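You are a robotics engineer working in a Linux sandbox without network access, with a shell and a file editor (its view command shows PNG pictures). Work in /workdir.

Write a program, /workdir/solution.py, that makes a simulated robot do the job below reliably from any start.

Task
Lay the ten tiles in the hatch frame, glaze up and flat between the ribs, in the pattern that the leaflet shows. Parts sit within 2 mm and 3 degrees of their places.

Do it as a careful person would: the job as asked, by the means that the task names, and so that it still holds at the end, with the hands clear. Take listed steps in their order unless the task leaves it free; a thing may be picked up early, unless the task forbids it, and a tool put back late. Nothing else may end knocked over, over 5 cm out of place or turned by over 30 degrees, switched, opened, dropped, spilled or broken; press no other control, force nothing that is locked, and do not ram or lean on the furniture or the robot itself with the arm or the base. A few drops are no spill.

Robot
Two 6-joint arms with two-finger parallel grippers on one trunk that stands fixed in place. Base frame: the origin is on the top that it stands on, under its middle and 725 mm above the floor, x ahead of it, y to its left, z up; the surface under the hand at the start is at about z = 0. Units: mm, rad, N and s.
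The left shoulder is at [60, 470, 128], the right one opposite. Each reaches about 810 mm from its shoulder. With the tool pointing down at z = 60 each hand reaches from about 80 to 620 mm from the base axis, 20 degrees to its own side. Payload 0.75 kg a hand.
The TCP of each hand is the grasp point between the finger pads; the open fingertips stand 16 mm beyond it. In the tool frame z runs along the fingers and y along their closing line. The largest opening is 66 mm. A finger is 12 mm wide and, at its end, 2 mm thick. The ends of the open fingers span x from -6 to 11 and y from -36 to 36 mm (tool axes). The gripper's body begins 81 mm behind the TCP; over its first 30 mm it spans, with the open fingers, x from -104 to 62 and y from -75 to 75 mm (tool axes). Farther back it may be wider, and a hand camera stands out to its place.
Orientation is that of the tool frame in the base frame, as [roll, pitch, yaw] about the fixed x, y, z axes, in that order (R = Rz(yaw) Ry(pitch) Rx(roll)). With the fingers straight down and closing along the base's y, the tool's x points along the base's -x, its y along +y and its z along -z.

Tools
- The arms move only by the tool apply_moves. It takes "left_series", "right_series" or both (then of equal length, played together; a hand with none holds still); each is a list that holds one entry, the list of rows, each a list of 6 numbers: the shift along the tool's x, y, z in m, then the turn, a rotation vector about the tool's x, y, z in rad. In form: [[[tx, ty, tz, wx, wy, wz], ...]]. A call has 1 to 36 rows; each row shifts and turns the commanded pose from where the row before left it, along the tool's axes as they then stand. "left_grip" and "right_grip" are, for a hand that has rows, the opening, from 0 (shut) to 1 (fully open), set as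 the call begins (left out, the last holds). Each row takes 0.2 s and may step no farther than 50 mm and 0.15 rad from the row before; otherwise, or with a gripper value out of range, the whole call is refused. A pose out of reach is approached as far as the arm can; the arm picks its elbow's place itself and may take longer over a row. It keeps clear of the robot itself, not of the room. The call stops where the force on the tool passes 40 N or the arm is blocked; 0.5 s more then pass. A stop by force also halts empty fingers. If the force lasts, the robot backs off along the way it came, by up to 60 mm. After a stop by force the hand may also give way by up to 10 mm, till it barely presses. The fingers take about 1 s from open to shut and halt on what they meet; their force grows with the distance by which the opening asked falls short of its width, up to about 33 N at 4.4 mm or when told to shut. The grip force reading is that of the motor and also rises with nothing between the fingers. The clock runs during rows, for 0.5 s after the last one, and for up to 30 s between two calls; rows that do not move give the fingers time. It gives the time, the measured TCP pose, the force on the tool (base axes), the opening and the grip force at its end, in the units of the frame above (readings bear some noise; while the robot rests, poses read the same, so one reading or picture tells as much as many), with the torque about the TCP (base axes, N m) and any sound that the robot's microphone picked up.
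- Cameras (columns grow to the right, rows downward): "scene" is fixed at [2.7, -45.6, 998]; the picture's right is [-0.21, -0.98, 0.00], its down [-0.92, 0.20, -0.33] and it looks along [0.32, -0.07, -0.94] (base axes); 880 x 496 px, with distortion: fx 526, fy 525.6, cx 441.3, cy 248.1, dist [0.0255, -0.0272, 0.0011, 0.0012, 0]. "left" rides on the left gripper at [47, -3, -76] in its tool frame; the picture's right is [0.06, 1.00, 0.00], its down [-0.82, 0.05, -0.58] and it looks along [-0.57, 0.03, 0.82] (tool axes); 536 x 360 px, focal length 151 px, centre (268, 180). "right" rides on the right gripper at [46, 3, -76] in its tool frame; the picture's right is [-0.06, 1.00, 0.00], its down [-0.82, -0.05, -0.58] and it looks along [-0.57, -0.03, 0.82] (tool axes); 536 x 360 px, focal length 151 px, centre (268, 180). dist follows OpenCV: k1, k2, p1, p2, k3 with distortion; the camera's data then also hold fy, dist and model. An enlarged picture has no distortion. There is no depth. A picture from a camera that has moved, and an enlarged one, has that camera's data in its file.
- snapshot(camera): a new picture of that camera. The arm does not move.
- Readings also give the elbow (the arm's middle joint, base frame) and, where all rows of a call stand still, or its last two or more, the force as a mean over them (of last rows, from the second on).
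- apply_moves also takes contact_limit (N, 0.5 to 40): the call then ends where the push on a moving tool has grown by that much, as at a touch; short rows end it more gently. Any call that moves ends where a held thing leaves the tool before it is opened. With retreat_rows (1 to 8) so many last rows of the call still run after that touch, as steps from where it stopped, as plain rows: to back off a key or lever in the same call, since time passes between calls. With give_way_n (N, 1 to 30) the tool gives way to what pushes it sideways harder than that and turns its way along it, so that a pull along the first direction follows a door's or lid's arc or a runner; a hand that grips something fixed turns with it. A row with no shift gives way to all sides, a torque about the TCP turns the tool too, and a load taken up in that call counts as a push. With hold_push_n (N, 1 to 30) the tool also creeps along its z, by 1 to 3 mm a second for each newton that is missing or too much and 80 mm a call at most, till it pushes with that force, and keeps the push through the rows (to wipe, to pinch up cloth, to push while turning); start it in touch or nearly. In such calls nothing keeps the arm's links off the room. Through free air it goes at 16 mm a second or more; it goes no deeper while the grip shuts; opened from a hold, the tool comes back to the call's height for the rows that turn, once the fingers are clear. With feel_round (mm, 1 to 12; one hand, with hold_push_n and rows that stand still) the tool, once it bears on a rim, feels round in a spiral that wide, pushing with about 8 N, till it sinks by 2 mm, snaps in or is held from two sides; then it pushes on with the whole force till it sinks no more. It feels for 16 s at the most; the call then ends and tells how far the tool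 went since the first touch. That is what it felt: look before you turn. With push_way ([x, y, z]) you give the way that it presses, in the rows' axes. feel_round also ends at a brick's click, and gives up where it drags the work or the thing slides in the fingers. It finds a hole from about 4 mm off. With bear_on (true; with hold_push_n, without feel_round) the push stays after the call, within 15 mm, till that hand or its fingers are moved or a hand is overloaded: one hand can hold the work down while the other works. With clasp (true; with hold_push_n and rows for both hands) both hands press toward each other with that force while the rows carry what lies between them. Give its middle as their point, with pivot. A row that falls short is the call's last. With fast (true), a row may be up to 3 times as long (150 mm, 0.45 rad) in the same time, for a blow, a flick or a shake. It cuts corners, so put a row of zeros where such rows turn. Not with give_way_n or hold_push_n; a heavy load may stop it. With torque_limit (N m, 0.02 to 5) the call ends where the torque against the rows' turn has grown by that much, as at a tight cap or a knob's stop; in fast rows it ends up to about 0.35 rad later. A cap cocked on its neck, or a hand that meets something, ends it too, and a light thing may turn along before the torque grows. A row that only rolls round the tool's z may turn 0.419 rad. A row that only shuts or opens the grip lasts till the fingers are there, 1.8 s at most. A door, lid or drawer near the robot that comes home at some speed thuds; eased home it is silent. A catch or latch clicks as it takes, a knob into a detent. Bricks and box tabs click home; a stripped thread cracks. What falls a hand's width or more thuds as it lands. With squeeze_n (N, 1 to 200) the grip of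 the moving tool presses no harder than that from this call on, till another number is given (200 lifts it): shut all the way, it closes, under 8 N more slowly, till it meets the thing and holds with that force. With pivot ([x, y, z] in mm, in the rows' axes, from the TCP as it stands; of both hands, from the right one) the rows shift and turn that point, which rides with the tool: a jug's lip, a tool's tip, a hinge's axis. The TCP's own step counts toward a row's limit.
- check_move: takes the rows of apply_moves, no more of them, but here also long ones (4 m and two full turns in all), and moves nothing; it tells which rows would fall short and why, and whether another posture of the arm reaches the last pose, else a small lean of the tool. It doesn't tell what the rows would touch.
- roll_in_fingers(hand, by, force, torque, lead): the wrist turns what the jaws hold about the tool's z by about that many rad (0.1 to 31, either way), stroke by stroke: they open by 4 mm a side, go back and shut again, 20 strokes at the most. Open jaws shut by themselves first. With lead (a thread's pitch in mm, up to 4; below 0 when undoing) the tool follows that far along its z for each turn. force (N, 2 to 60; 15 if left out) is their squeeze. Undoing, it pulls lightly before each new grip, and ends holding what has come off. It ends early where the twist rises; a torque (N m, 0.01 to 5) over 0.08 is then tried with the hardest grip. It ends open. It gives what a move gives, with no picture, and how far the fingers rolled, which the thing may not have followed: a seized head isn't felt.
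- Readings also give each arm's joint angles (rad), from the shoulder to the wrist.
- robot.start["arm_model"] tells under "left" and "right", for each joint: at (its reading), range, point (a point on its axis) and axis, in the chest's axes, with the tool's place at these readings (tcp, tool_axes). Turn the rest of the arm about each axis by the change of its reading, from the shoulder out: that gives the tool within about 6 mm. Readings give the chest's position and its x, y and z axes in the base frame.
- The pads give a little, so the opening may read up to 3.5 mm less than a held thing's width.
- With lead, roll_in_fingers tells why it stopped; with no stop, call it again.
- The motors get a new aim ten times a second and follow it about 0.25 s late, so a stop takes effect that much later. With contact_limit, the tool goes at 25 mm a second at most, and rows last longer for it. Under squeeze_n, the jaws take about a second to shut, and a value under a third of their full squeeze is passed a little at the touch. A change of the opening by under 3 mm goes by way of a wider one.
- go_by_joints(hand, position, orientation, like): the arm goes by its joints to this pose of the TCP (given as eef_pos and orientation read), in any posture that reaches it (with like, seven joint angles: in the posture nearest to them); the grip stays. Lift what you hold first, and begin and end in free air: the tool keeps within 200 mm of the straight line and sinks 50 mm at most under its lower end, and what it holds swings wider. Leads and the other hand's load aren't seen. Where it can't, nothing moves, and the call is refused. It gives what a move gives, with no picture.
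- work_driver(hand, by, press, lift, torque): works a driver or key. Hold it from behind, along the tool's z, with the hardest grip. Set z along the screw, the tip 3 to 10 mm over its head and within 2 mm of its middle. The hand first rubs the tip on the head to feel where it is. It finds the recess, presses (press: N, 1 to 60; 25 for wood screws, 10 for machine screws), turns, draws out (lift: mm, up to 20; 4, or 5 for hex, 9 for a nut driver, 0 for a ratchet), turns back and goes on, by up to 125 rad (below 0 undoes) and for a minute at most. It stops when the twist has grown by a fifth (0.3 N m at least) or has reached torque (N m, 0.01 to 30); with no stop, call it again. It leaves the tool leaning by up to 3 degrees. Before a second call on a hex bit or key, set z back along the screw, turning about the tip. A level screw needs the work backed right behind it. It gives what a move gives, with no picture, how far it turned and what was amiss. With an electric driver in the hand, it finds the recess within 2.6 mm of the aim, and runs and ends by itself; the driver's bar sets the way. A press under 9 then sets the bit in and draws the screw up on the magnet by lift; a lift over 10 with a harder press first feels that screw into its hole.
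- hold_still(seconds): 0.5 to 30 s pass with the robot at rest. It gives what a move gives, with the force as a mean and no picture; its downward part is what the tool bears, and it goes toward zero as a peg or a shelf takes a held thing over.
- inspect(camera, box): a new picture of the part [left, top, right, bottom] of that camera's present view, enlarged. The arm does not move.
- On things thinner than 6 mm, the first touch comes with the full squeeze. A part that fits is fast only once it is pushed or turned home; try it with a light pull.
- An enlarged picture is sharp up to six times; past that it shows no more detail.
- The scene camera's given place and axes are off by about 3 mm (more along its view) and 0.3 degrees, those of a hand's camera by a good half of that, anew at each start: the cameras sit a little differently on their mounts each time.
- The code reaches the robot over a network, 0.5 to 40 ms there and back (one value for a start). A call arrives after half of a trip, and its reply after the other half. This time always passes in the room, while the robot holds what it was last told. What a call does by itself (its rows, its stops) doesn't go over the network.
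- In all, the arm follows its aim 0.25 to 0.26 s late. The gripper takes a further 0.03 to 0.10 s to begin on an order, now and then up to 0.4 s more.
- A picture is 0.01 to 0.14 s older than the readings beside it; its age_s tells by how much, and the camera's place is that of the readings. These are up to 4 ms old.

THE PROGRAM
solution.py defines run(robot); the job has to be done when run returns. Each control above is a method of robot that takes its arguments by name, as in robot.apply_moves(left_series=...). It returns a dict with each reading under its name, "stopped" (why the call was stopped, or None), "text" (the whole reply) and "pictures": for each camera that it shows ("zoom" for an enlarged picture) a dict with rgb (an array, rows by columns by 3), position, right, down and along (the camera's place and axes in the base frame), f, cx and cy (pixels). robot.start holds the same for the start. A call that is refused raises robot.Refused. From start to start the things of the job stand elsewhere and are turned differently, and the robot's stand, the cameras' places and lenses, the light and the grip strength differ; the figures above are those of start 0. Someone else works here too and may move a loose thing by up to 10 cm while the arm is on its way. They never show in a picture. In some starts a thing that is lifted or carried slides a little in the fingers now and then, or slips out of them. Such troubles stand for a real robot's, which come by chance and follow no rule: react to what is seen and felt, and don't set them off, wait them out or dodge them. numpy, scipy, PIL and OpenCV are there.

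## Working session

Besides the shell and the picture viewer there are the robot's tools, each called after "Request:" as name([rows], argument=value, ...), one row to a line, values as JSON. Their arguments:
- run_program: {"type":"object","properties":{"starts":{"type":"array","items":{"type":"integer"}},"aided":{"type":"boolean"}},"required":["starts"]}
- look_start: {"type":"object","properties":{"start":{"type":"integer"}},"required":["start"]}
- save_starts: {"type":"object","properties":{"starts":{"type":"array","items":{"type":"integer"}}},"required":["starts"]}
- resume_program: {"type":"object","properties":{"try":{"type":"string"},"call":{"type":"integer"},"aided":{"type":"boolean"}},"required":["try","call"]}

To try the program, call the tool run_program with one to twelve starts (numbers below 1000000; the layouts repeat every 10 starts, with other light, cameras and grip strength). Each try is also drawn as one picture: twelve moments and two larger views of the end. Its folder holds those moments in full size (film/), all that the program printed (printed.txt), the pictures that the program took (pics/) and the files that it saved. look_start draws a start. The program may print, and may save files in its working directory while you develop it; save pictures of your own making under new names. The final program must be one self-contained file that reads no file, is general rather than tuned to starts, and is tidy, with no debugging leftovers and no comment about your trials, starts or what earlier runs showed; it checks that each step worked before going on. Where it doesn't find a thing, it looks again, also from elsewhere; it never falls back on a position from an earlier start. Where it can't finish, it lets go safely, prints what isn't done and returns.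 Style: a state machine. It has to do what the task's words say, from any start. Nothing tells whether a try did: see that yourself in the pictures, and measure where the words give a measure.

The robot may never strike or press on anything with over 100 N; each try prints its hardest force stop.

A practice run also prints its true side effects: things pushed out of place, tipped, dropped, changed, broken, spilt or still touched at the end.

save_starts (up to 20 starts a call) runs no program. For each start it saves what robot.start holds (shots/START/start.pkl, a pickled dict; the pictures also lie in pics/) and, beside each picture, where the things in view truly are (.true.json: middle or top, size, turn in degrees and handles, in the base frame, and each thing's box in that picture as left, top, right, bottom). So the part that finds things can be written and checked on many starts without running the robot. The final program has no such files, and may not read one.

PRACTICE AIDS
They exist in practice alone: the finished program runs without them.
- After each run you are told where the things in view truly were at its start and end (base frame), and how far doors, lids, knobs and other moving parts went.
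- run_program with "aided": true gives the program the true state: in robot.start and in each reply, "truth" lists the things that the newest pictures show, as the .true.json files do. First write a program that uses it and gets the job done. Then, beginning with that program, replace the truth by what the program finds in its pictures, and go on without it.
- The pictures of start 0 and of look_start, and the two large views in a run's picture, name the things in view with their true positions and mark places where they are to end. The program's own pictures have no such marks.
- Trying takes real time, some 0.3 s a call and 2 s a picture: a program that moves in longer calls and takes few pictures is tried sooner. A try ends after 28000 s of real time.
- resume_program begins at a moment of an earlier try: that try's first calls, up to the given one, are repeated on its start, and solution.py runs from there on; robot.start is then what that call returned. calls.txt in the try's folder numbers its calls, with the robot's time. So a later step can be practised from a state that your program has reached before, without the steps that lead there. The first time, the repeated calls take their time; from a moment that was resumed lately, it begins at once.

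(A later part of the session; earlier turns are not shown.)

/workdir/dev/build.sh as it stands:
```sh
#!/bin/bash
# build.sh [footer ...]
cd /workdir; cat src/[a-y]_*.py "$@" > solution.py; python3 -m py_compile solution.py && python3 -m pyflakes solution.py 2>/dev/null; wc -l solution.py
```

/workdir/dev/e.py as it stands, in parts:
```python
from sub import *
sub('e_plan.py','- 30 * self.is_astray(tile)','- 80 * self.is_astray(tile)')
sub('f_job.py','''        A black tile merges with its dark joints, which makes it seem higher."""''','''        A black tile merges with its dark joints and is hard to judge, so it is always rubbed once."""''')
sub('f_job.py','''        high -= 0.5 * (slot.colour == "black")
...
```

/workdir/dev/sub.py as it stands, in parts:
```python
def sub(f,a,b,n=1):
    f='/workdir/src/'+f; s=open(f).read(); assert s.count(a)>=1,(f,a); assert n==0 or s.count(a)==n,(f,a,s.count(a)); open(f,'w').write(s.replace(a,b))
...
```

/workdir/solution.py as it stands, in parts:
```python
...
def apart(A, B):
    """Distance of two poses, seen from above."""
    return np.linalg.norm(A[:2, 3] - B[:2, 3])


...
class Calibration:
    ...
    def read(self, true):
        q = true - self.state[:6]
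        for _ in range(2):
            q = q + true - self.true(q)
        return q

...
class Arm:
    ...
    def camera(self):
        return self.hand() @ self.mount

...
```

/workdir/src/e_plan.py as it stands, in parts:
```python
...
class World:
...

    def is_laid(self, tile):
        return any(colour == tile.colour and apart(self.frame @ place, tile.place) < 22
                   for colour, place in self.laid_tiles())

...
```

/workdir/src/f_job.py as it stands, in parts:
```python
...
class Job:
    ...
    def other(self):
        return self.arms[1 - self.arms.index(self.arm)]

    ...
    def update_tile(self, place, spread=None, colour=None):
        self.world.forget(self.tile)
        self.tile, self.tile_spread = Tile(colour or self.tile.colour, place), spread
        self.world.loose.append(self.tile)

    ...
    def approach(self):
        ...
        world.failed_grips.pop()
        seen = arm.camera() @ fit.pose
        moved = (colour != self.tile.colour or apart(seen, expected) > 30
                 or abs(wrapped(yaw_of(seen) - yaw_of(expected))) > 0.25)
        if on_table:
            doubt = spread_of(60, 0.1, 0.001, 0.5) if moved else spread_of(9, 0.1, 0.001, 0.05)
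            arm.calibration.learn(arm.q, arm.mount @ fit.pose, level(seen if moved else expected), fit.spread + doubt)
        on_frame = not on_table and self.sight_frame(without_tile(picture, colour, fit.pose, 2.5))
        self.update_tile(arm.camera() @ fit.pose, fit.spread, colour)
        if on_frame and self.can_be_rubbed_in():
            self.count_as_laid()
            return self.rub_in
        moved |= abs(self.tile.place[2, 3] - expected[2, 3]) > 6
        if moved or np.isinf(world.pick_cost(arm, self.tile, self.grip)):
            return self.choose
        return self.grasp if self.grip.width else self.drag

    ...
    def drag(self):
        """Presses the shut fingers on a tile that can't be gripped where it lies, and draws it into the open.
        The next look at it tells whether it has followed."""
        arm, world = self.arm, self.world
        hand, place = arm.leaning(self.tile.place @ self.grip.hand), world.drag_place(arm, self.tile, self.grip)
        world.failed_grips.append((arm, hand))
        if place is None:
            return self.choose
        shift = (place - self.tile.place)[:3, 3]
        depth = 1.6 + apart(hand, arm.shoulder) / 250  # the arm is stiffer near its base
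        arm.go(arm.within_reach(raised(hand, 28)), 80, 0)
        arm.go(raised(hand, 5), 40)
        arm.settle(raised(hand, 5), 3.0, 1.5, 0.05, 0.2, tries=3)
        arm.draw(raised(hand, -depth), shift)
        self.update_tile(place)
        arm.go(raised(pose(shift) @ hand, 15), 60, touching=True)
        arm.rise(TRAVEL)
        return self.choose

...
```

```bash
cd /workdir; for r in runs/033*; do echo $r; grep -n -B7 -A2 "STOPPED" $r/log.txt | cut -c1-200; done | head -120
```

```text
runs/033_start11746
runs/033_start1500
639- 351   789       drive l [-14.4  -5.7   3.5] miss [ 0.4 -0.5  0.7] at [120.1 284.1  48.2] gap 66.1
640- 352   789     tile 41/44 moved [-1.1 -0.1 -1.   0.1  0.  -5.5]
641- 352   789 DRAG 
642- 352   789    RESCUE red r=172
643- 353   792       drive l [  2.4  26.6 -11.1] miss [ 0.8 -0.3  0.7] at [123.5 309.8  38.1] gap 0.0
644- 354   793       drive l [ -0.6   0.3 -23.8] miss [-0.  -0.2  0. ] at [122.7 309.9  14.4] gap 0.0
645- 354   793      settle [ 0.   0.2 -0.   0.1  0.   0.2] -> [ 0.   0.2 -0.   0.1  0.   0.2]
646: 355   795   STOPPED stopped in row 6 (left hand): the force on the tool passed its limit at 40 N (the readings are from after the stop); the commanded pose is now the measured one
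647- 355   795 RECOVER 
648- 357   798       drive l [-0.2 -0.1 35. ] miss [-0.8  1.4 -0.2] at [122.9 308.8  44.8] gap 0.0
--
1006- 605  1223     tile 92/104 moved [-1.6 -0.5 -0.6 -0.  -0.2 -1.6]
1007- 605  1223     tile 92/104 moved [ 1.5  4.7 -0.6 -0.  -0.2  0.2]
1008- 605  1223 DRAG 
1009- 605  1223    RESCUE teal r=170
1010- 606  1225       drive r [-23.1 -10.9  -8.7] miss [-0.3  0.5 -1.7] at [ 207.2 -384.6   36. ] gap 0.2
1011- 607  1227       drive r [ -0.2   0.2 -21.4] miss [ 0.9  0.9 -0.8] at [ 208.3 -384.2   13.9] gap 0.2
1012- 607  1227      settle [-0.9 -0.8  0.8 -0.   0.1  0.3] -> [-0.9 -0.8  0.8 -0.   0.1  0.3]
1013: 608  1228   STOPPED stopped in row 6 (right hand): the force on the tool passed its limit at 40 N (the readings are from after the stop); the commanded pose is now the measured one
1014- 608  1228 RECOVER 
1015- 610  1232       drive r [ 0.8 -1.1 35.3] miss [-2.3 -2.4  2.3] at [ 208.8 -384.8   47.3] gap 0.3
--
1029- 623  1262       drive r [ -60.8  138.8 -171.8] miss [ 2.2 -2.2 -1.7] at [ 233.5 -378.7   46. ] gap 66.1
1030- 624  1262     tile 104/109 moved [-0.2  0.3 -1.3  0.  -0.1 -1.8]
1031- 624  1262 DRAG 
1032- 624  1262    RESCUE teal r=175
1033- 625  1264       drive r [-22.8  -2.5  -9.3] miss [1.2 0.7 0.2] at [ 212.2 -380.3   37.5] gap 0.2
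1034- 626  1266       drive r [ -1.7  -0.  -23.2] miss [-1.2  1.3 -0.9] at [ 209.7 -379.7   13.4] gap 0.2
1035- 626  1266      settle [ 1.2 -1.3  0.8 -0.  -0.   0.2] -> [ 1.2 -1.3  0.8 -0.  -0.   0.2]
1036: 627  1268   STOPPED stopped in row 6 (right hand): the force on the tool passed its limit at 40 N (the readings are from after the stop); the commanded pose is now the measured one
1037- 627  1268 RECOVER 
1038- 629  1270       drive r [ 0.8 -1.1 34.9] miss [-1.8 -0.7  1.9] at [ 211.8 -379.4   46.9] gap 0.1
runs/033_start45128
runs/033_start5123
195- 130   230       drive r [0.5 1.3 3.8] miss [-0.8 -1.1 -1.6] at [348.9  33.2   4.2] gap 65.9
196- 131   231       drive r [0.8 1.1 1.6] miss [ 0.1 -0.6 -1.2] at [349.8  33.6   4.6] gap 65.9
197- 132   232       drive r [-0.   0.6  1.2] miss [ 0.  -0.4  0.1] at [349.8  33.8   5.9] gap 65.9
198- 132   232      settle [ 0.5  1.3  3.8  0.4  0.1 -0.3] -> [-0.   0.4 -0.1 -0.7  0.7  0.2]
199- 133   232     tile 34/38 moved [-0.   0.2 -0.1  0.1 -0.   0.2]
200- 135   236       drive r [-0.1  0.1 37.3] miss [ 0.3  0.  -3.4] at [350.3  34.4  41.9] gap 47.6
201- 135   236 CARRY_OVER hand in tile [-0.  -0.4  7.3 -3.   3.  90. ] gap 47.6
202: 136   239   STOPPED stopped in row 14 (right hand): the held thing left the tool; the commanded pose is now the measured one
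203- 136   239 RECOVER 
204- 138   244 SEEK_TILE 
--
356- 221   381       drive l [1.5 2.8 2.2] miss [ 0.5 -0.7 -0.7] at [232.6 377.6  46.8] gap 66.0
357- 222   381     tile 51/52 moved [ 2.4 -0.  -1.8  0.1  0.2 -0.4]
358- 222   381 DRAG 
359- 222   381    RESCUE red r=140
360- 223   385       drive l [-50.9  23.9  -9.1] miss [-0.7 -1.3 -0.6] at [182.5 401.5  37.5] gap 0.0
361- 224   386       drive l [  0.9   1.9 -22.1] miss [-0.2 -0.1 -0.1] at [183.  402.8  15.1] gap 0.0
362- 224   386      settle [ 0.2  0.1  0.1 -0.  -0.1  0. ] -> [ 0.2  0.1  0.1 -0.  -0.1  0. ]
363: 225   388   STOPPED stopped in row 7 (left hand): the force on the tool passed its limit at 40 N (the readings are from after the stop); the commanded pose is now the measured one
364- 225   388 RECOVER 
365- 227   391       drive l [-0.3 -0.7 31.6] miss [-1.1  0.8 -2.4] at [185.3 401.8  42.5] gap 0.1
--
484- 302   512     tile 35/48 moved [-1.2  1.9 -1.7 -0.1  0.  -3.1]
485- 302   512     tile 34/48 moved [ 3.4 -2.8 -1.3 -0.1  0.  -0.5]
486- 302   512 DRAG 
487- 302   512    RESCUE black r=137
488- 303   515       drive r [-56.9  18.9 -10. ] miss [ 0.3  1.3 -0.6] at [ 191.5 -508.5   37.4] gap 0.0
489- 304   517       drive r [ -0.3  -1.8 -22.2] miss [-1.7  0.5  0.7] at [ 189.5 -509.3   15.8] gap 0.0
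490- 304   517      settle [ 1.7 -0.5 -0.8 -0.  -0.1 -0.1] -> [ 1.7 -0.5 -0.8 -0.  -0.1 -0.1]
491: 305   518   STOPPED stopped in row 6 (right hand): the force on the tool passed its limit at 40 N (the readings are from after the stop); the commanded pose is now the measured one
492- 305   518 RECOVER 
493- 307   522       drive r [ 0.1  0.7 33.2] miss [-0.7  0.4  0.2] at [ 192.1 -510.5   45.3] gap 0.2
runs/033_start6364
362- 229   376     tile 52/59 moved [-0.7  0.2 -0.8 -0.   0.1  0.4]
363- 229   376     tile 51/59 moved [ 3.4  0.6 -0.8 -0.   0.1 -0.2]
364- 229   376 DRAG 
365- 229   376    RESCUE red r=145
366- 230   379       drive l [-50.4  -8.   -9.3] miss [-0.6  0.8 -0.9] at [202.9 493.8  37.9] gap 0.1
367- 231   381       drive l [  0.4  -0.6 -22.2] miss [ 0.1 -0.4 -0. ] at [203.6 492.6  15.7] gap 0.1
368- 231   381      settle [-0.1  0.4  0.   0.   0.1 -0.1] -> [-0.1  0.4  0.   0.   0.1 -0.1]
369: 232   383   STOPPED stopped in row 7 (left hand): the force on the tool passed its limit at 40 N (the readings are from after the stop); the commanded pose is now the measured one
370- 232   383 RECOVER 
371- 234   386       drive l [ 0.3 -0.3 32.9] miss [-1.9 -0.5 -0.9] at [205.7 492.6  44. ] gap 0.2
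```

```bash
cd /workdir; grep -h -A5 "RESCUE" runs/03[23]*/log.txt | grep "DRAWN\|STOPPED" | cut -c1-200; grep -h -i "stop" runs/033*/calls.txt | cut -c1-400 | head
```

```text
 434   707   STOPPED stopped in row 6 (left hand): the force on the tool passed its limit at 49 N (the readings are from after the stop); the commanded pose is now the measured one
 447   731    DRAWN r=175 lean 0.00 press 3 wanted [ 25.  -43.3] got [ 23. -44.] turn 0.0 tilt 0 hand-target [-1.3  1.3  2.5] force [-1.1 -0.5 -2. ] [-8.2 14.1 15.2]
  42    85    DRAWN r=135 lean 0.25 wanted [ 43.3 -25. ] got [ 45. -25.] turn 0.0 tilt 0 hand-target [-0.3  1.1  1.5] force [ 4.   0.2 -2.2] [-11.3   6.7  10.6]
  50    97    DRAWN r=188 lean 0.00 wanted [ 43.3 -25. ] got [ 45. -25.] turn 0.0 tilt 0 hand-target [ 0.6 -0.1  2.1] force [-5.2  0.7 -3. ] [-10.7   5.9   9.6]
 211   352    DRAWN r=138 lean 0.25 wanted [50.  0.] got [49.  0.] turn 0.0 tilt 0 hand-target [-1.5  0.4  2.3] force [ 0.  -0.4 -1.2] [-14.8   0.   14.9]
 219   364    DRAWN r=189 lean 0.00 wanted [ 43.3 -25. ] got [ 45. -24.] turn 0.0 tilt 0 hand-target [0.8 1.2 2.7] force [-1.2 -0.1 -2.3] [-13.1   2.8  12.6]
 496   813    DRAWN r=137 lean 0.25 wanted [ -0. -50.] got [  0. -48.] turn 0.0 tilt 0 hand-target [-0.   1.4  1.8] force [-0.4  0.4 -1.5] [-1.1 14.6 14.3]
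 504   825    DRAWN r=184 lean 0.00 wanted [ -0. -50.] got [  1. -50.] turn 0.0 tilt 0 hand-target [0.9 0.2 2.2] force [-0.7  1.4 -3.2] [-0.3 14.2 13.4]
  69   159    DRAWN r=138 lean 0.25 wanted [ 25.  -43.3] got [ 24. -42.] turn 0.0 tilt 0 hand-target [-1.6  1.8  1.8] force [-1.8  0.1 -1.6] [-8.3 15.4 16.3]
  77   172    DRAWN r=187 lean 0.00 wanted [  0. -50.] got [  3. -50.] turn 0.0 tilt 0 hand-target [1.9 0.3 2.5] force [-0.5 -2.7 -3.2] [-2.9 15.  12.7]
 123   242    DRAWN r=155 lean 0.25 wanted [50.  0.] got [49. -1.] turn 0.0 tilt 0 hand-target [-2.3  0.3  3.3] force [-2.6  0.4 -1.5] [-19.1   0.7  19.6]
 347   782    DRAWN r=126 lean 0.50 wanted [ 25.  -43.3] got [ 22. -39.] turn 0.0 tilt 1 hand-target [-2.9  4.9  1.8] force [-1.8  3.4  1.2] [-9.1 15.  17.2]
 355   795   STOPPED stopped in row 6 (left hand): the force on the tool passed its limit at 40 N (the readings are from after the stop); the commanded pose is now the measured one
 385   884    DRAWN r=176 lean 0.00 wanted [ -0. -50.] got [  2. -50.] turn 0.0 tilt 0 hand-target [1.6 0.1 3.1] force [-0.1 -0.1 -0.6] [-1.9 17.9 18. ]
 608  1228   STOPPED stopped in row 6 (right hand): the force on the tool passed its limit at 40 N (the readings are from after the stop); the commanded pose is now the measured one
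 627  1268   STOPPED stopped in row 6 (right hand): the force on the tool passed its limit at 40 N (the readings are from after the stop); the commanded pose is now the measured one
 648  1308    DRAWN r=177 lean 0.01 wanted [43.3 25. ] got [43. 24.] turn 0.0 tilt 0 hand-target [-0.2  0.5  2.7] force [ 0.6  1.7 -0.3] [-14.8  -6.7  13.9]
 800  1526    DRAWN r=186 lean 0.25 wanted [43.3 25. ] got [43. 22.] turn 0.0 tilt 1 hand-target [-0.9 -2.2  2.7] force [-5.2 -3.6 -2.6] [-13.   -8.   11.7]
  89   190    DRAWN r=146 lean 0.25 wanted [43.3 25. ] got [43. 22.] turn 0.0 tilt 0 hand-target [-0.2 -2.4  3.8] force [ 4.3  0.5 -1.6] [-17.5  -7.7  20. ]
  97   202    DRAWN r=192 lean 0.00 wanted [ 43.3 -25. ] got [ 45. -23.] turn 0.0 tilt 0 hand-target [2.3 3.  3.3] force [-2.6 -1.4 -3.5] [-12.    3.6   9.8]
 289   512    DRAWN r=144 lean 0.25 wanted [43.3 25. ] got [42. 20.] turn 0.0 tilt 1 hand-target [-0.8 -3.4  3.2] force [ 2.2  0.1 -2.2] [-14.   -6.9  15.4]
 297   526    DRAWN r=191 lean 0.00 wanted [25.  43.3] got [29. 42.] turn 0.0 tilt 0 hand-target [ 2.  -1.5  3.6] force [-0.1 -0.4 -1.7] [-12.1  -9.8  13.1]
 342   598    DRAWN r=135 lean 0.25 wanted [ 43.3 -25. ] got [ 41. -24.] turn 0.0 tilt 0 hand-target [-1.5  2.4  3.9] force [ 1.5 -0.3 -3.6] [-13.5   6.1  11.8]
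 351   612    DRAWN r=179 lean 0.00 wanted [50.  0.] got [50. -2.] turn 0.0 tilt 0 hand-target [ 1.1 -0.7  2.9] force [ 0.4  1.2 -2.8] [-17.1   0.3  14. ]
 461   799    DRAWN r=158 lean 0.25 wanted [43.3 25. ] got [41. 23.] turn -1.0 tilt 0 hand-target [-1.7  0.7  2.7] force [-2.  -0.3 -2.9] [-14.1 -10.3  15.7]
 225   388   STOPPED stopped in row 7 (left hand): the force on the tool passed its limit at 40 N (the readings are from after the stop); the commanded pose is now the measured one
 238   412    DRAWN r=143 lean 0.25 wanted [ 43.3 -25. ] got [ 44. -24.] turn 0.0 tilt 0 hand-target [-1.9  1.4  2.9] force [ 1.9 -0.1  0.6] [-14.7   6.8  15.8]
 246   426    DRAWN r=195 lean 0.00 wanted [50.  0.] got [51. -2.] turn 0.0 tilt 0 hand-target [ 1.  -2.   3.8] force [-1.3  0.  -2.3] [-15.3   1.6  14.4]
 305   518   STOPPED stopped in row 6 (right hand): the force on the tool passed its limit at 40 N (the readings are from after the stop); the commanded pose is now the measured one
 419   907    DRAWN r=141 lean 0.50 wanted [ 43.3 -25. ] got [ 40. -24.] turn 0.0 tilt 0 hand-target [-3.1  1.2  0.7] force [-5.1  1.3  1.4] [-12.4   5.6  13.9]
 427   920    DRAWN r=188 lean 0.00 wanted [50.  0.] got [51. -2.] turn 0.0 tilt 0 hand-target [-0.3  0.2  1.9] force [ 1.5 -1.9  0.7] [-9.9  2.3  1.6]
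 487  1028    DRAWN r=160 lean 0.00 wanted [43.3 25. ] got [44. 25.] turn 0.0 tilt 0 hand-target [0.8 1.  2.6] force [ 0.4  2.1 -0.3] [-14.9  -9.8  17.9]
 636  1254    DRAWN r=152 lean 0.25 wanted [50.  0.] got [48. -1.] turn 0.0 tilt 0 hand-target [-1.8 -0.1  1.6] force [-1.5 -0.1 -1.8] [-13.8  -0.9  11.2]
  25    57    DRAWN r=140 lean 0.25 wanted [50.  0.] got [49. -2.] turn 1.0 tilt 0 hand-target [-2.4 -0.6  3.1] force [ 2.4 -0.2 -0.2] [-17.5  -0.9  16.3]
  33    69    DRAWN r=190 lean 0.00 wanted [50.  0.] got [49. -1.] turn 0.0 tilt 0 hand-target [-0.9 -0.8  3.5] force [-1.2 -0.2 -0.6] [-16.8  -0.8  15.3]
 232   383   STOPPED stopped in row 7 (left hand): the force on the tool passed its limit at 40 N (the readings are from after the stop); the commanded pose is now the measured one
 245   405    DRAWN r=150 lean 0.25 wanted [50.  0.] got [50.  0.] turn 0.0 tilt 0 hand-target [-2.   0.2  3.4] force [ 3.8 -1.6 -1.3] [-16.3  -1.5  15.9]
 293   482    DRAWN r=126 lean 0.25 wanted [25.  43.3] got [25. 42.] turn 0.0 tilt 0 hand-target [ 0.4 -0.8  2.1] force [-2.5 -1.   1. ] [ -7.6 -10.9   9.8]
 303   497    DRAWN r=176 lean 0.00 wanted [25.  43.3] got [26. 42.] turn 0.0 tilt 0 hand-target [ 0.  -0.8  3.1] force [-0.6 -0.2 -3.2] [ -7.7 -11.6  11.2]
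 524   845    DRAWN r=173 lean 0.00 wanted [ 25.  -43.3] got [ 24. -43.] turn 0.0 tilt 0 hand-target [-0.5  1.5  2.9] force [ 2.7 -3.  -0.1] [-10.9  16.8  20.4]
```

```bash
cd /workdir; cat dev/sub.py; python3 - <<'E'
import sys; sys.path.insert(0,'dev')
from sub import sub
sub('f_job.py',"depth = 1.6 + apart(hand, arm.shoulder) / 250  #","depth = 0.3 + apart(hand, arm.shoulder) / 165  #")
sub('f_job.py',"""        self.update_tile(arm.camera() @ fit.pose, fit.spread, colour)
        if on_frame""","""        self.update_tile(arm.camera() @ fit.pose, fit.spread, colour)
        world.forget_doubles(self.tile)
        if on_frame""")
sub('e_plan.py',"""    def is_laid(self, tile):""",'''    def forget_doubles(self, tile):
        """Another tile of its kind, in the same spot and at the same height, was only a second sight of it."""
        self.loose = [other for other in self.loose if other is tile or other.colour != tile.colour
                      or apart(other.place, tile.place) > 18 or abs(other.place[2, 3] - tile.place[2, 3]) > 5]

    def is_laid(self, tile):''')
E
dev/build.sh dev/foot.py dev/exp_drag.py; python3 -c "import ast;ast.parse(open('solution.py').read())"
```

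```text
def sub(f,a,b,n=1):
    f='/workdir/src/'+f; s=open(f).read(); assert s.count(a)>=1,(f,a); assert n==0 or s.count(a)==n,(f,a,s.count(a)); open(f,'w').write(s.replace(a,b))
def between(f,a,b,new):
    f='/workdir/src/'+f; s=open(f).read(); assert s.count(a)==1,(a,s.count(a)); i=s.index(a); j=s.index(b,i); open(f,'w').write(s[:i]+new+s[j:])
2185 solution.py
```

Request:
run_program(starts=[1500,5123,6364,8421], aided=true)

```text
start 1500: the program ran to its end; ended at 1356 s after 779 calls; force stops 1, the hardest at 40 N; side effects: none; picture: runs/034_start1500/film.png
truly, at the start (base frame, mm): hatch frame middle [294.0, -190.0, 7.0], turned -88.0 degrees; long tile middle [260.0, -356.0, 5.0], turned 5.0 degrees; long tile middle [522.0, 86.0, 5.0], turned -60.0 degrees; long tile middle [469.0, -467.0, 5.0], turned -67.0 degrees; long tile middle [266.0, -13.0, 5.0], turned 25.0 degrees; square tile middle [211.0, -460.0, 5.0], turned -70.0 degrees; square tile middle [287.0, 184.0, 5.0], turned -63.0 degrees; narrow tile middle [351.0, 94.0, 5.0], turned -97.0 degrees; narrow tile middle [375.0, -346.0, 5.0], turned 15.0 degrees; narrow tile middle [181.0, 125.0, 5.0], turned 17.0 degrees; narrow tile middle [380.0, -445.0, 5.0], turned -12.0 degrees; leaflet middle [667.0, -254.0, 133.0], turned -86.0 degrees
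truly, at the end (base frame, mm): hatch frame middle [293.0, -192.0, 7.0], turned -88.0 degrees; long tile middle [232.0, -142.0, 13.0], turned -88.0 degrees; long tile middle [339.0, -242.0, 13.0], turned -88.0 degrees; long tile middle [262.0, -271.0, 13.0], turned -178.0 degrees; long tile middle [308.0, -114.0, 13.0], turned 2.0 degrees; square tile middle [284.0, -167.0, 13.0], turned 2.0 degrees; square tile middle [285.0, -218.0, 13.0], turned -178.0 degrees; narrow tile middle [234.0, -206.0, 13.0], turned 2.0 degrees; narrow tile middle [323.0, -166.0, 13.0], turned -88.0 degrees; narrow tile middle [234.0, -232.0, 13.0], turned -178.0 degrees; narrow tile middle [349.0, -165.0, 13.0], turned -88.0 degrees
drag was interrupted: stopped in row 6 (right hand): the force on the tool passed its limit at 40 N (the readings are from after the stop); the commanded pose is now the measured one
All ten tiles are laid.

start 5123: the program ran to its end; ended at 1032 s after 659 calls; force stops 2, the hardest at 43 N; side effects: none; picture: runs/034_start5123/film.png
truly, at the start (base frame, mm): hatch frame middle [289.0, -176.0, 7.0], turned -110.0 degrees; long tile middle [193.0, -386.0, 5.0], turned 12.0 degrees; long tile middle [473.0, 170.0, 5.0], turned -91.0 degrees; long tile middle [409.0, -482.0, 5.0], turned -116.0 degrees; long tile middle [175.0, 59.0, 5.0], turned 7.0 degrees; square tile middle [297.0, -396.0, 5.0], turned -54.0 degrees; square tile middle [383.0, 164.0, 5.0], turned -82.0 degrees; narrow tile middle [351.0, 34.0, 5.0], turned -53.0 degrees; narrow tile middle [472.0, -252.0, 5.0], turned -10.0 degrees; narrow tile middle [388.0, 274.0, 5.0], turned -24.0 degrees; narrow tile middle [373.0, -588.0, 5.0], turned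 11.0 degrees; leaflet middle [660.0, -281.0, 133.0], turned -83.0 degrees
truly, at the end (base frame, mm): hatch frame middle [288.0, -177.0, 7.0], turned -110.0 degrees; long tile middle [249.0, -107.0, 13.0], turned 70.0 degrees; long tile middle [311.0, -240.0, 13.0], turned -110.0 degrees; long tile middle [229.0, -238.0, 13.0], turned -20.0 degrees; long tile middle [331.0, -109.0, 13.0], turned -20.0 degrees; square tile middle [288.0, -149.0, 13.0], turned -20.0 degrees; square tile middle [272.0, -198.0, 13.0], turned -20.0 degrees; narrow tile middle [350.0, -171.0, 13.0], turned -110.0 degrees; narrow tile middle [326.0, -163.0, 13.0], turned -110.0 degrees; narrow tile middle [219.0, -192.0, 13.0], turned -20.0 degrees; narrow tile middle [228.0, -168.0, 13.0], turned 160.0 degrees; leaflet middle [660.0, -281.0, 133.0], turned -83.0 degrees
drag was interrupted: stopped in row 5 (left hand): the force on the tool passed its limit at 43 N (the readings are from after the stop); the commanded pose is now the measured one
drag was interrupted: stopped in row 6 (right hand): the force on the tool passed its limit at 40 N (the readings are from after the stop); the commanded pose is now the measured one
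carry_over was interrupted: stopped in row 10 (right hand): the held thing left the tool; the commanded pose is now the measured one
All ten tiles are laid.

start 6364: the program ran to its end; ended at 982 s after 613 calls; force stops 0; side effects: none; picture: runs/034_start6364/film.png
truly, at the start (base frame, mm): hatch frame middle [358.0, 73.0, 7.0], turned -124.0 degrees; long tile middle [152.0, -33.0, 5.0], turned -11.0 degrees; long tile middle [478.0, 437.0, 5.0], turned -95.0 degrees; long tile middle [430.0, -255.0, 5.0], turned -85.0 degrees; long tile middle [211.0, 272.0, 5.0], turned -2.0 degrees; square tile middle [278.0, -145.0, 5.0], turned -57.0 degrees; square tile middle [257.0, 432.0, 5.0], turned -95.0 degrees; narrow tile middle [483.0, 329.0, 5.0], turned -96.0 degrees; narrow tile middle [487.0, -107.0, 5.0], turned -31.0 degrees; narrow tile middle [341.0, 505.0, 5.0], turned 8.0 degrees; narrow tile middle [184.0, -248.0, 5.0], turned -22.0 degrees; leaflet middle [680.0, 74.0, 133.0], turned -92.0 degrees
truly, at the end (base frame, mm): hatch frame middle [361.0, 72.0, 7.0], turned -124.0 degrees; long tile middle [367.0, 4.0, 13.0], turned -124.0 degrees; long tile middle [339.0, 149.0, 13.0], turned -124.0 degrees; long tile middle [419.0, 125.0, 13.0], turned -34.0 degrees; long tile middle [288.0, 27.0, 13.0], turned 145.0 degrees; square tile middle [368.0, 97.0, 13.0], turned -34.0 degrees; square tile middle [339.0, 56.0, 13.0], turned -125.0 degrees; narrow tile middle [422.0, 61.0, 13.0], turned -125.0 degrees; narrow tile middle [400.0, 76.0, 13.0], turned -124.0 degrees; narrow tile middle [289.0, 74.0, 13.0], turned 146.0 degrees; narrow tile middle [303.0, 95.0, 13.0], turned -34.0 degrees
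All ten tiles are laid.

start 8421: the program ran to its end; ended at 1085 s after 654 calls; force stops 0; side effects: none; picture: runs/034_start8421/film.png
truly, at the start (base frame, mm): hatch frame middle [279.0, -131.0, 7.0], turned -94.0 degrees; long tile middle [244.0, -306.0, 5.0], turned -14.0 degrees; long tile middle [521.0, 135.0, 5.0], turned -57.0 degrees; long tile middle [413.0, -519.0, 5.0], turned -69.0 degrees; long tile middle [183.0, 68.0, 5.0], turned -5.0 degrees; square tile middle [320.0, -490.0, 5.0], turned -75.0 degrees; square tile middle [334.0, 123.0, 5.0], turned -95.0 degrees; narrow tile middle [412.0, 84.0, 5.0], turned -52.0 degrees; narrow tile middle [352.0, -360.0, 5.0], turned 25.0 degrees; narrow tile middle [208.0, 192.0, 5.0], turned -1.0 degrees; narrow tile middle [266.0, -559.0, 5.0], turned 33.0 degrees; leaflet middle [623.0, -213.0, 133.0], turned -108.0 degrees
truly, at the end (base frame, mm): hatch frame middle [279.0, -131.0, 7.0], turned -94.0 degrees; long tile middle [318.0, -186.0, 13.0], turned -95.0 degrees; long tile middle [223.0, -75.0, 13.0], turned -94.0 degrees; long tile middle [239.0, -206.0, 13.0], turned 176.0 degrees; long tile middle [303.0, -55.0, 13.0], turned -5.0 degrees; square tile middle [272.0, -105.0, 13.0], turned -5.0 degrees; square tile middle [269.0, -157.0, 13.0], turned -95.0 degrees; narrow tile middle [338.0, -110.0, 13.0], turned -94.0 degrees; narrow tile middle [216.0, -165.0, 13.0], turned -5.0 degrees; narrow tile middle [311.0, -107.0, 13.0], turned -94.0 degrees; narrow tile middle [218.0, -139.0, 13.0], turned 175.0 degrees
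carry_over was interrupted: stopped in row 7 (right hand): the held thing left the tool; the commanded pose is now the measured one
All ten tiles are laid.
```

```bash
cd /workdir; grep -h -A5 "RESCUE" runs/034*/log.txt | grep "DRAWN\|STOPPED" | cut -c1-200; echo; grep -h "DRAWN" runs/034*/log.txt | awk '{print}' | cut -c1-120 | sort -t= -k2 -n | tail -50
```

```text
  68   161    DRAWN r=145 lean 0.25 wanted [ 25.  -43.3] got [ 25. -43.] turn 0.0 tilt 0 hand-target [1.  1.2 1. ] force [-2.9  1.5 -4. ] [-6.3 11.1  6.1]
  76   174    DRAWN r=195 lean 0.00 wanted [  0. -50.] got [  2. -50.] turn 0.0 tilt 0 hand-target [0.6 0.8 1.8] force [-1.7  3.3 -4.3] [-3.4 13.5 10.4]
 132   254    DRAWN r=154 lean 0.25 wanted [50.  0.] got [48.  0.] turn 0.0 tilt 0 hand-target [-3.   0.3  2.6] force [0.5 1.6 1.8] [-15.2   1.9  13.8]
 263   603    DRAWN r=183 lean 0.00 wanted [ 43.3 -25. ] got [ 45. -26.] turn 0.0 tilt 0 hand-target [-0.1 -0.7  1.6] force [-2.6  0.4 -0.3] [-13.7   4.    8.3]
 379   765    DRAWN r=120 lean 0.50 wanted [ 25.  -43.3] got [ 25. -40.] turn 0.0 tilt 0 hand-target [-1.5  4.4  0.9] force [-0.5  1.6  0.9] [-6.8 13.3 12.9]
 388   778    DRAWN r=167 lean 0.00 wanted [ 25.  -43.3] got [ 25. -43.] turn 0.0 tilt 0 hand-target [-1.   1.3  1.5] force [ 0.4  2.2 -3.1] [-8.9 15.3 17.9]
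 609  1102   STOPPED stopped in row 6 (right hand): the force on the tool passed its limit at 40 N (the readings are from after the stop); the commanded pose is now the measured one
 629  1142    DRAWN r=170 lean 0.00 wanted [43.3 25. ] got [43. 26.] turn 1.0 tilt 0 hand-target [-0.9 -0.5  1.7] force [-0.2  0.5  1.4] [-14.7  -8.9  16.3]
 247   398   STOPPED stopped in row 5 (left hand): the force on the tool passed its limit at 43 N (the readings are from after the stop); the commanded pose is now the measured one
 260   421    DRAWN r=140 lean 0.25 wanted [ 43.3 -25. ] got [ 43. -27.] turn 1.0 tilt 0 hand-target [0.6 0.4 2.3] force [-3.7  1.8 -2.4] [-14.7   6.7  14.6]
 268   436    DRAWN r=192 lean 0.00 wanted [50.  0.] got [49. -2.] turn 0.0 tilt 0 hand-target [-1.2 -1.   2.8] force [-0.8 -2.1 -3.1] [-12.3   2.    9.3]
 336   538    DRAWN r=138 lean 0.25 wanted [ 43.3 -25. ] got [ 42. -23.] turn 1.0 tilt 0 hand-target [-1.9  3.1  1.6] force [-4.1  2.4  1.6] [-12.7   8.7  16.8]
 344   551    DRAWN r=185 lean 0.00 wanted [50.  0.] got [50. -1.] turn -1.0 tilt 0 hand-target [-0.7 -0.4  0.5] force [-2.9  2.1 -0.4] [-10.7   1.3   7.5]
 443   701   STOPPED stopped in row 6 (right hand): the force on the tool passed its limit at 40 N (the readings are from after the stop); the commanded pose is now the measured one
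 456   723    DRAWN r=165 lean 0.01 wanted [43.3 25. ] got [44. 24.] turn 0.0 tilt 0 hand-target [ 0.4 -1.4  1.1] force [-1.8 -2.7  0.6] [-12.1  -4.9  10.2]
 530   840    DRAWN r=492 lean 0.00 wanted [43.3 25. ] got [39. 26.] turn 1.0 tilt 0 hand-target [-4.   0.9  3.7] force [-2.  -2.2 -2. ] [-10.7 -17.2   3.6]
 561   882    DRAWN r=149 lean 0.25 wanted [50.  0.] got [16.  0.] turn 0.0 tilt 0 hand-target [ 0.6 -0.1  0.2] force [-3.1  0.7 -1.7] [-9.5 -0.1  0.7]
 571   899    DRAWN r=164 lean 0.01 wanted [50.  0.] got [47.  0.] turn 0.0 tilt 0 hand-target [-2.5  0.8  0.5] force [-2.6 -2.4 -1. ] [-12.7   1.8  11.1]
  25    57    DRAWN r=139 lean 0.25 wanted [50.  0.] got [48. -1.] turn 1.0 tilt 0 hand-target [-2.3 -0.7  1.9] force [ 1.8  0.1 -0.3] [-16.1  -0.2  13.2]
  33    69    DRAWN r=188 lean 0.00 wanted [50.  0.] got [51.  0.] turn 0.0 tilt 0 hand-target [-0.4  0.3  2.4] force [-5.2 -1.   0.9] [-15.8  -0.5  12. ]
 243   408    DRAWN r=144 lean 0.25 wanted [50.  0.] got [48.  0.] turn 0.0 tilt 0 hand-target [-0.9  0.   2.2] force [-4.   0.8 -2.4] [-16.6   0.3  16. ]
 251   421    DRAWN r=192 lean 0.00 wanted [50.  0.] got [50.  1.] turn 0.0 tilt 0 hand-target [-0.4  0.7  2.7] force [-2.   0.7 -1.3] [-17.3  -0.4  14. ]
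 294   492    DRAWN r=127 lean 0.25 wanted [25.  43.3] got [26. 41.] turn 0.0 tilt 0 hand-target [-0.9 -1.8  1.1] force [0.1 0.4 0.5] [ -7.3 -11.8  10.6]
 303   506    DRAWN r=176 lean 0.00 wanted [25.  43.3] got [26. 43.] turn 0.0 tilt 0 hand-target [-1.  -0.2  1.6] force [-1.2  1.5 -0.9] [ -8.  -12.9  13.4]
 524   822    DRAWN r=175 lean 0.00 wanted [ 25.  -43.3] got [ 24. -42.] turn 0.0 tilt 0 hand-target [-0.6  0.8  2.1] force [-0.5 -1.7 -0.6] [-7.7 14.2 13.5]
  76   136    DRAWN r=142 lean 0.25 wanted [50.  0.] got [50.  0.] turn 0.0 tilt 0 hand-target [-0.8 -0.4  1.4] force [-5.1  1.5 -1.4] [-10.9  -0.2   6.2]
  84   150    DRAWN r=192 lean 0.00 wanted [50.  0.] got [50.  1.] turn 1.0 tilt 0 hand-target [0.1 0.2 2. ] force [-4.3 -1.  -2.8] [-12.7  -1.3   8. ]
 217   350    DRAWN r=183 lean 0.00 wanted [  0. -50.] got [  3. -50.] turn 0.0 tilt 0 hand-target [1.5 1.7 2.1] force [-2.   1.5 -1.7] [-3.8 14.3 12.2]
 278   442    DRAWN r=137 lean 0.25 wanted [43.3 25. ] got [42. 23.] turn 0.0 tilt 0 hand-target [-1.5 -1.6  1.8] force [-2.6 -2.9 -3. ] [-12.6  -7.2  13. ]
 286   454    DRAWN r=186 lean 0.00 wanted [50.  0.] got [50.  2.] turn 0.0 tilt 0 hand-target [-0.6  0.9  2.2] force [ 0.3  0.2 -1.7] [-12.8  -1.8   8.1]
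 332   521    DRAWN r=130 lean 0.25 wanted [ 43.3 -25. ] got [ 43. -25.] turn 0.0 tilt 0 hand-target [-0.2 -0.4  0.9] force [ 0.2  0.6 -2.2] [-9.9  6.7  5.8]
 341   534    DRAWN r=180 lean 0.00 wanted [ 43.3 -25. ] got [ 43. -25.] turn 0.0 tilt 0 hand-target [0.2 0.8 1.5] force [ 0.7 -0.1 -2.7] [-10.9   6.1   8.8]
 405   642    DRAWN r=170 lean 0.01 wanted [43.3 25. ] got [43. 27.] turn 0.0 tilt 0 hand-target [-0.5  1.   1.4] force [-0.2  0.2 -0.2] [-11.2  -7.    8.1]
 566   950    DRAWN r=163 lean 0.00 wanted [ 43.3 -25. ] got [ 45. -24.] turn 0.0 tilt 0 hand-target [0.9 1.  1.6] force [-0.4 -0.6 -1.4] [-10.8   6.4   9.4]

 239   385    DRAWN r=172 lean 0.25 wanted [-33.2  24. ] got [-26.  19.] turn 1.0 tilt 0 hand-target [ 5.8 -3.5  3. ] fo
 524   822    DRAWN r=175 lean 0.00 wanted [ 25.  -43.3] got [ 24. -42.] turn 0.0 tilt 0 hand-target [-0.6  0.8  2.1] fo
 303   506    DRAWN r=176 lean 0.00 wanted [25.  43.3] got [26. 43.] turn 0.0 tilt 0 hand-target [-1.  -0.2  1.6] force 
 341   534    DRAWN r=180 lean 0.00 wanted [ 43.3 -25. ] got [ 43. -25.] turn 0.0 tilt 0 hand-target [0.2 0.8 1.5] force
 217   350    DRAWN r=183 lean 0.00 wanted [  0. -50.] got [  3. -50.] turn 0.0 tilt 0 hand-target [1.5 1.7 2.1] force [
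 263   603    DRAWN r=183 lean 0.00 wanted [ 43.3 -25. ] got [ 45. -26.] turn 0.0 tilt 0 hand-target [-0.1 -0.7  1.6] fo
 344   551    DRAWN r=185 lean 0.00 wanted [50.  0.] got [50. -1.] turn -1.0 tilt 0 hand-target [-0.7 -0.4  0.5] force [
 286   454    DRAWN r=186 lean 0.00 wanted [50.  0.] got [50.  2.] turn 0.0 tilt 0 hand-target [-0.6  0.9  2.2] force [ 
  33    69    DRAWN r=188 lean 0.00 wanted [50.  0.] got [51.  0.] turn 0.0 tilt 0 hand-target [-0.4  0.3  2.4] force [-
  84   150    DRAWN r=192 lean 0.00 wanted [50.  0.] got [50.  1.] turn 1.0 tilt 0 hand-target [0.1 0.2 2. ] force [-4.3
 251   421    DRAWN r=192 lean 0.00 wanted [50.  0.] got [50.  1.] turn 0.0 tilt 0 hand-target [-0.4  0.7  2.7] force [-
 268   436    DRAWN r=192 lean 0.00 wanted [50.  0.] got [49. -2.] turn 0.0 tilt 0 hand-target [-1.2 -1.   2.8] force [-
  67   122    DRAWN r=193 lean 0.25 wanted [-54.4   5.2] got [-49.   4.] turn 0.0 tilt 0 hand-target [ 4.7 -0.6  2.6] fo
 285   477    DRAWN r=193 lean 0.25 wanted [-34.1 -58.6] got [-35. -56.] turn 0.0 tilt 0 hand-target [0.8 1.3 1.6] force
  76   174    DRAWN r=195 lean 0.00 wanted [  0. -50.] got [  2. -50.] turn 0.0 tilt 0 hand-target [0.6 0.8 1.8] force [
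 327   523    DRAWN r=195 lean 0.25 wanted [-57.2  27.1] got [-53.  25.] turn 0.0 tilt 0 hand-target [ 2.4 -1.6  1.3] fo
  16    42    DRAWN r=197 lean 0.25 wanted [-60.5  17.1] got [-56.  15.] turn 1.0 tilt 0 hand-target [ 3.7 -1.3  2.2] fo
 180   289    DRAWN r=215 lean 0.25 wanted [-73.  -11.1] got [-70. -10.] turn 0.0 tilt 0 hand-target [ 3.6 -0.5  2.8] fo
 507   796    DRAWN r=215 lean 0.25 wanted [-70.6   2.1] got [-66.   3.] turn 0.0 tilt 0 hand-target [3.2 1.2 2. ] force
 491   781    DRAWN r=218 lean 0.00 wanted [-55.6  22.8] got [-51.  21.] turn 0.0 tilt 0 hand-target [ 2.9 -1.7  1.8] fo
 113   194    DRAWN r=223 lean 0.25 wanted [-65.7  23.7] got [-62.  21.] turn -1.0 tilt 0 hand-target [ 4.  -2.2  1.6] f
  50   132    DRAWN r=230 lean 0.00 wanted [-44.4  56. ] got [-42.  52.] turn 0.0 tilt 0 hand-target [ 1.8 -4.3  1.9] fo
 361   738    DRAWN r=235 lean 0.00 wanted [-24.   70.6] got [-23.  65.] turn 0.0 tilt 0 hand-target [ 0.7 -4.7  2. ] fo
 528   991    DRAWN r=235 lean 0.01 wanted [-63.  -39.3] got [-57. -36.] turn 0.0 tilt 0 hand-target [4.7 1.6 2.1] force
 190   308    DRAWN r=242 lean 0.00 wanted [-71.2 -25.3] got [-66. -24.] turn 0.0 tilt 0 hand-target [4.7 1.  3.1] force
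 181   308    DRAWN r=243 lean 0.00 wanted [-63.9  36.3] got [-62.  34.] turn -1.0 tilt 0 hand-target [ 1.5 -0.9  3.4] f
 384   596    DRAWN r=247 lean 0.01 wanted [-60.5 -53. ] got [-57. -49.] turn 0.0 tilt 0 hand-target [3.3 3.5 2. ] force
 460   720    DRAWN r=247 lean 0.00 wanted [-46.1  61.7] got [-43.  58.] turn 0.0 tilt 0 hand-target [ 2.4 -3.8  1.9] fo
 180   331    DRAWN r=252 lean 0.00 wanted [-71.5  -4.5] got [-69.  -4.] turn 0.0 tilt 0 hand-target [ 1.8 -0.5  1.7] fo
 208   337    DRAWN r=253 lean 0.00 wanted [-32.8  63.7] got [-32.  60.] turn 0.0 tilt 0 hand-target [ 2.  -2.8  2.7] fo
  59   109    DRAWN r=259 lean 0.00 wanted [-71.7   0.9] got [-67.   0.] turn 0.0 tilt 0 hand-target [ 4.6 -0.4  3. ] fo
 120   200    DRAWN r=260 lean 0.00 wanted [-34.6 -59.8] got [-34. -55.] turn 0.0 tilt 0 hand-target [1.6 3.4 2.6] force
 111   207    DRAWN r=265 lean 0.00 wanted [-69.7  23. ] got [-67.  23.] turn 0.0 tilt 0 hand-target [ 1.5 -0.8  1.9] fo
 172   278    DRAWN r=281 lean 0.00 wanted [-70.1  -2.7] got [-67.  -2.] turn 0.0 tilt 0 hand-target [ 5.  -0.1  3.1] fo
 483   768    DRAWN r=285 lean 0.00 wanted [-66.9  28.8] got [-61.  26.] turn 0.0 tilt 0 hand-target [ 4.4 -1.9  2.7] fo
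 499   783    DRAWN r=285 lean 0.00 wanted [-74.4   0.7] got [-68.   1.] turn 1.0 tilt 0 hand-target [ 4.2 -0.6  2.7] fo
 353   728    DRAWN r=301 lean 0.00 wanted [-22.   66.9] got [-21.  63.] turn 0.0 tilt 0 hand-target [ 0.9 -3.3  2.3] fo
  42   120    DRAWN r=302 lean 0.00 wanted [-45.1  57.5] got [-44.  55.] turn 0.0 tilt 0 hand-target [ 2.6 -1.2  2.4] fo
 182   297    DRAWN r=312 lean 0.00 wanted [-69.1 -29.7] got [-63. -28.] turn 0.0 tilt 0 hand-target [4.5 1.5 3.2] force
 173   297    DRAWN r=314 lean 0.00 wanted [-65.9  35. ] got [-63.  33.] turn 0.0 tilt 0 hand-target [ 3.  -0.7  3.8] fo
 200   326    DRAWN r=322 lean 0.00 wanted [-35.3  61.6] got [-35.  58.] turn 0.0 tilt 0 hand-target [ 1.4 -2.7  3.4] fo
 172   316    DRAWN r=326 lean 0.00 wanted [-74.6 -14.6] got [-71. -13.] turn 0.0 tilt 0 hand-target [2.2 0.7 3.9] force
 103   194    DRAWN r=337 lean 0.00 wanted [-68.1  33.2] got [-64.  33.] turn 0.0 tilt 0 hand-target [ 3.5 -0.3  2.2] fo
 475   758    DRAWN r=351 lean 0.00 wanted [-66.5  20.1] got [-64.  18.] turn -1.0 tilt 0 hand-target [ 2.2 -0.8  3.2] f
 491   772    DRAWN r=353 lean 0.00 wanted [-71.8   6.7] got [-68.   8.] turn -1.0 tilt 0 hand-target [1.2 0.5 2.8] forc
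 345   716    DRAWN r=364 lean 0.00 wanted [-23.4  59.2] got [-24.  58.] turn 0.0 tilt 0 hand-target [ 0.1 -0.7  3.4] fo
  34   109    DRAWN r=366 lean 0.00 wanted [-41.7  52.7] got [-39.  49.] turn 0.0 tilt 0 hand-target [ 1.6 -1.6  3. ] fo
 165   284    DRAWN r=381 lean 0.00 wanted [-59.2  40.6] got [-54.  40.] turn 0.0 tilt 0 hand-target [ 4.9 -0.2  4.5] fo
 530   840    DRAWN r=492 lean 0.00 wanted [43.3 25. ] got [39. 26.] turn 1.0 tilt 0 hand-target [-4.   0.9  3.7] force 
 395   620    DRAWN r=575 lean 0.50 wanted [ 45.8 -34.3] got [ 47. -33.] turn 0.0 tilt 0 hand-target [-0.  -0.3  4.2] fo
```

```bash
cd /workdir; dev/build.sh; awk 'length>120' solution.py; python3 -m pyflakes solution.py 2>&1 | head; python3 -c "import ast;ast.parse(open('solution.py').read())"; cp solution.py dev/sol_035.py; cp -r src dev/src_035; grep -n "open(\|say(\|truth\|pickle" solution.py; head -30 solution.py; diff dev/sol_031.py solution.py | wc -l
```

```text
2052 solution.py
python3.13: No module named pyflakes
1080:    def in_the_open(self, target):
1108:        if apart(self.hand(), self.in_the_open(self.hand())) > 10:
1109:            self.go(self.in_the_open(self.hand()), 120)
1111:        self.go(self.in_the_open(target), opening=opening)
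1112:        if apart(self.off_trunk(target), self.in_the_open(target)) > 8:
"""Lays ten tiles in the hatch frame in the leaflet's pattern.

The scene camera tells roughly where things lie. Every grasp and every release is then aimed with
the hand's own camera, by fitting the known outlines of tile, frame and fingers to its pictures.
Units: mm, rad, s. Poses are 4 x 4 matrices; a twist is [shift, rotation vector].
"""
from collections import namedtuple
from copy import copy
from itertools import product

import cv2
import numpy as np
from scipy.ndimage import gaussian_filter1d, grey_opening, maximum_filter1d
from scipy.spatial.transform import Rotation

# ---------------------------------------------------------------- the job

# Tile and frame axes: origin under the middle, x along the long side, z up.
# The frame's y points to its orange tab.
THICK = 10.0
GLAZES = {"yellow": (49, 49), "blue": (49, 49), "black": (49, 23), "red": (49, 23),
          "teal": (101, 49), "cream": (101, 49)}
# A tile that has fallen on its face shows its bare back, and goes by "red back" and the like.
SIZES = {**GLAZES, **{colour + " back": size for colour, size in GLAZES.items()}}
ROUNDING = 1.45  # of a tile's top edges
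BORDER = 5.05  # from a square tile's side to its white line
FLOOR, RIDGE, RIM = 8.4, 12.0, 13.4
CREST, WALL = 11.0, 11.7  # heights of a rib's light line, and of the top of the rim's inner wall
CELL = 52.0  # from rib to rib
INNER = (103.1, 77.1)
77
```

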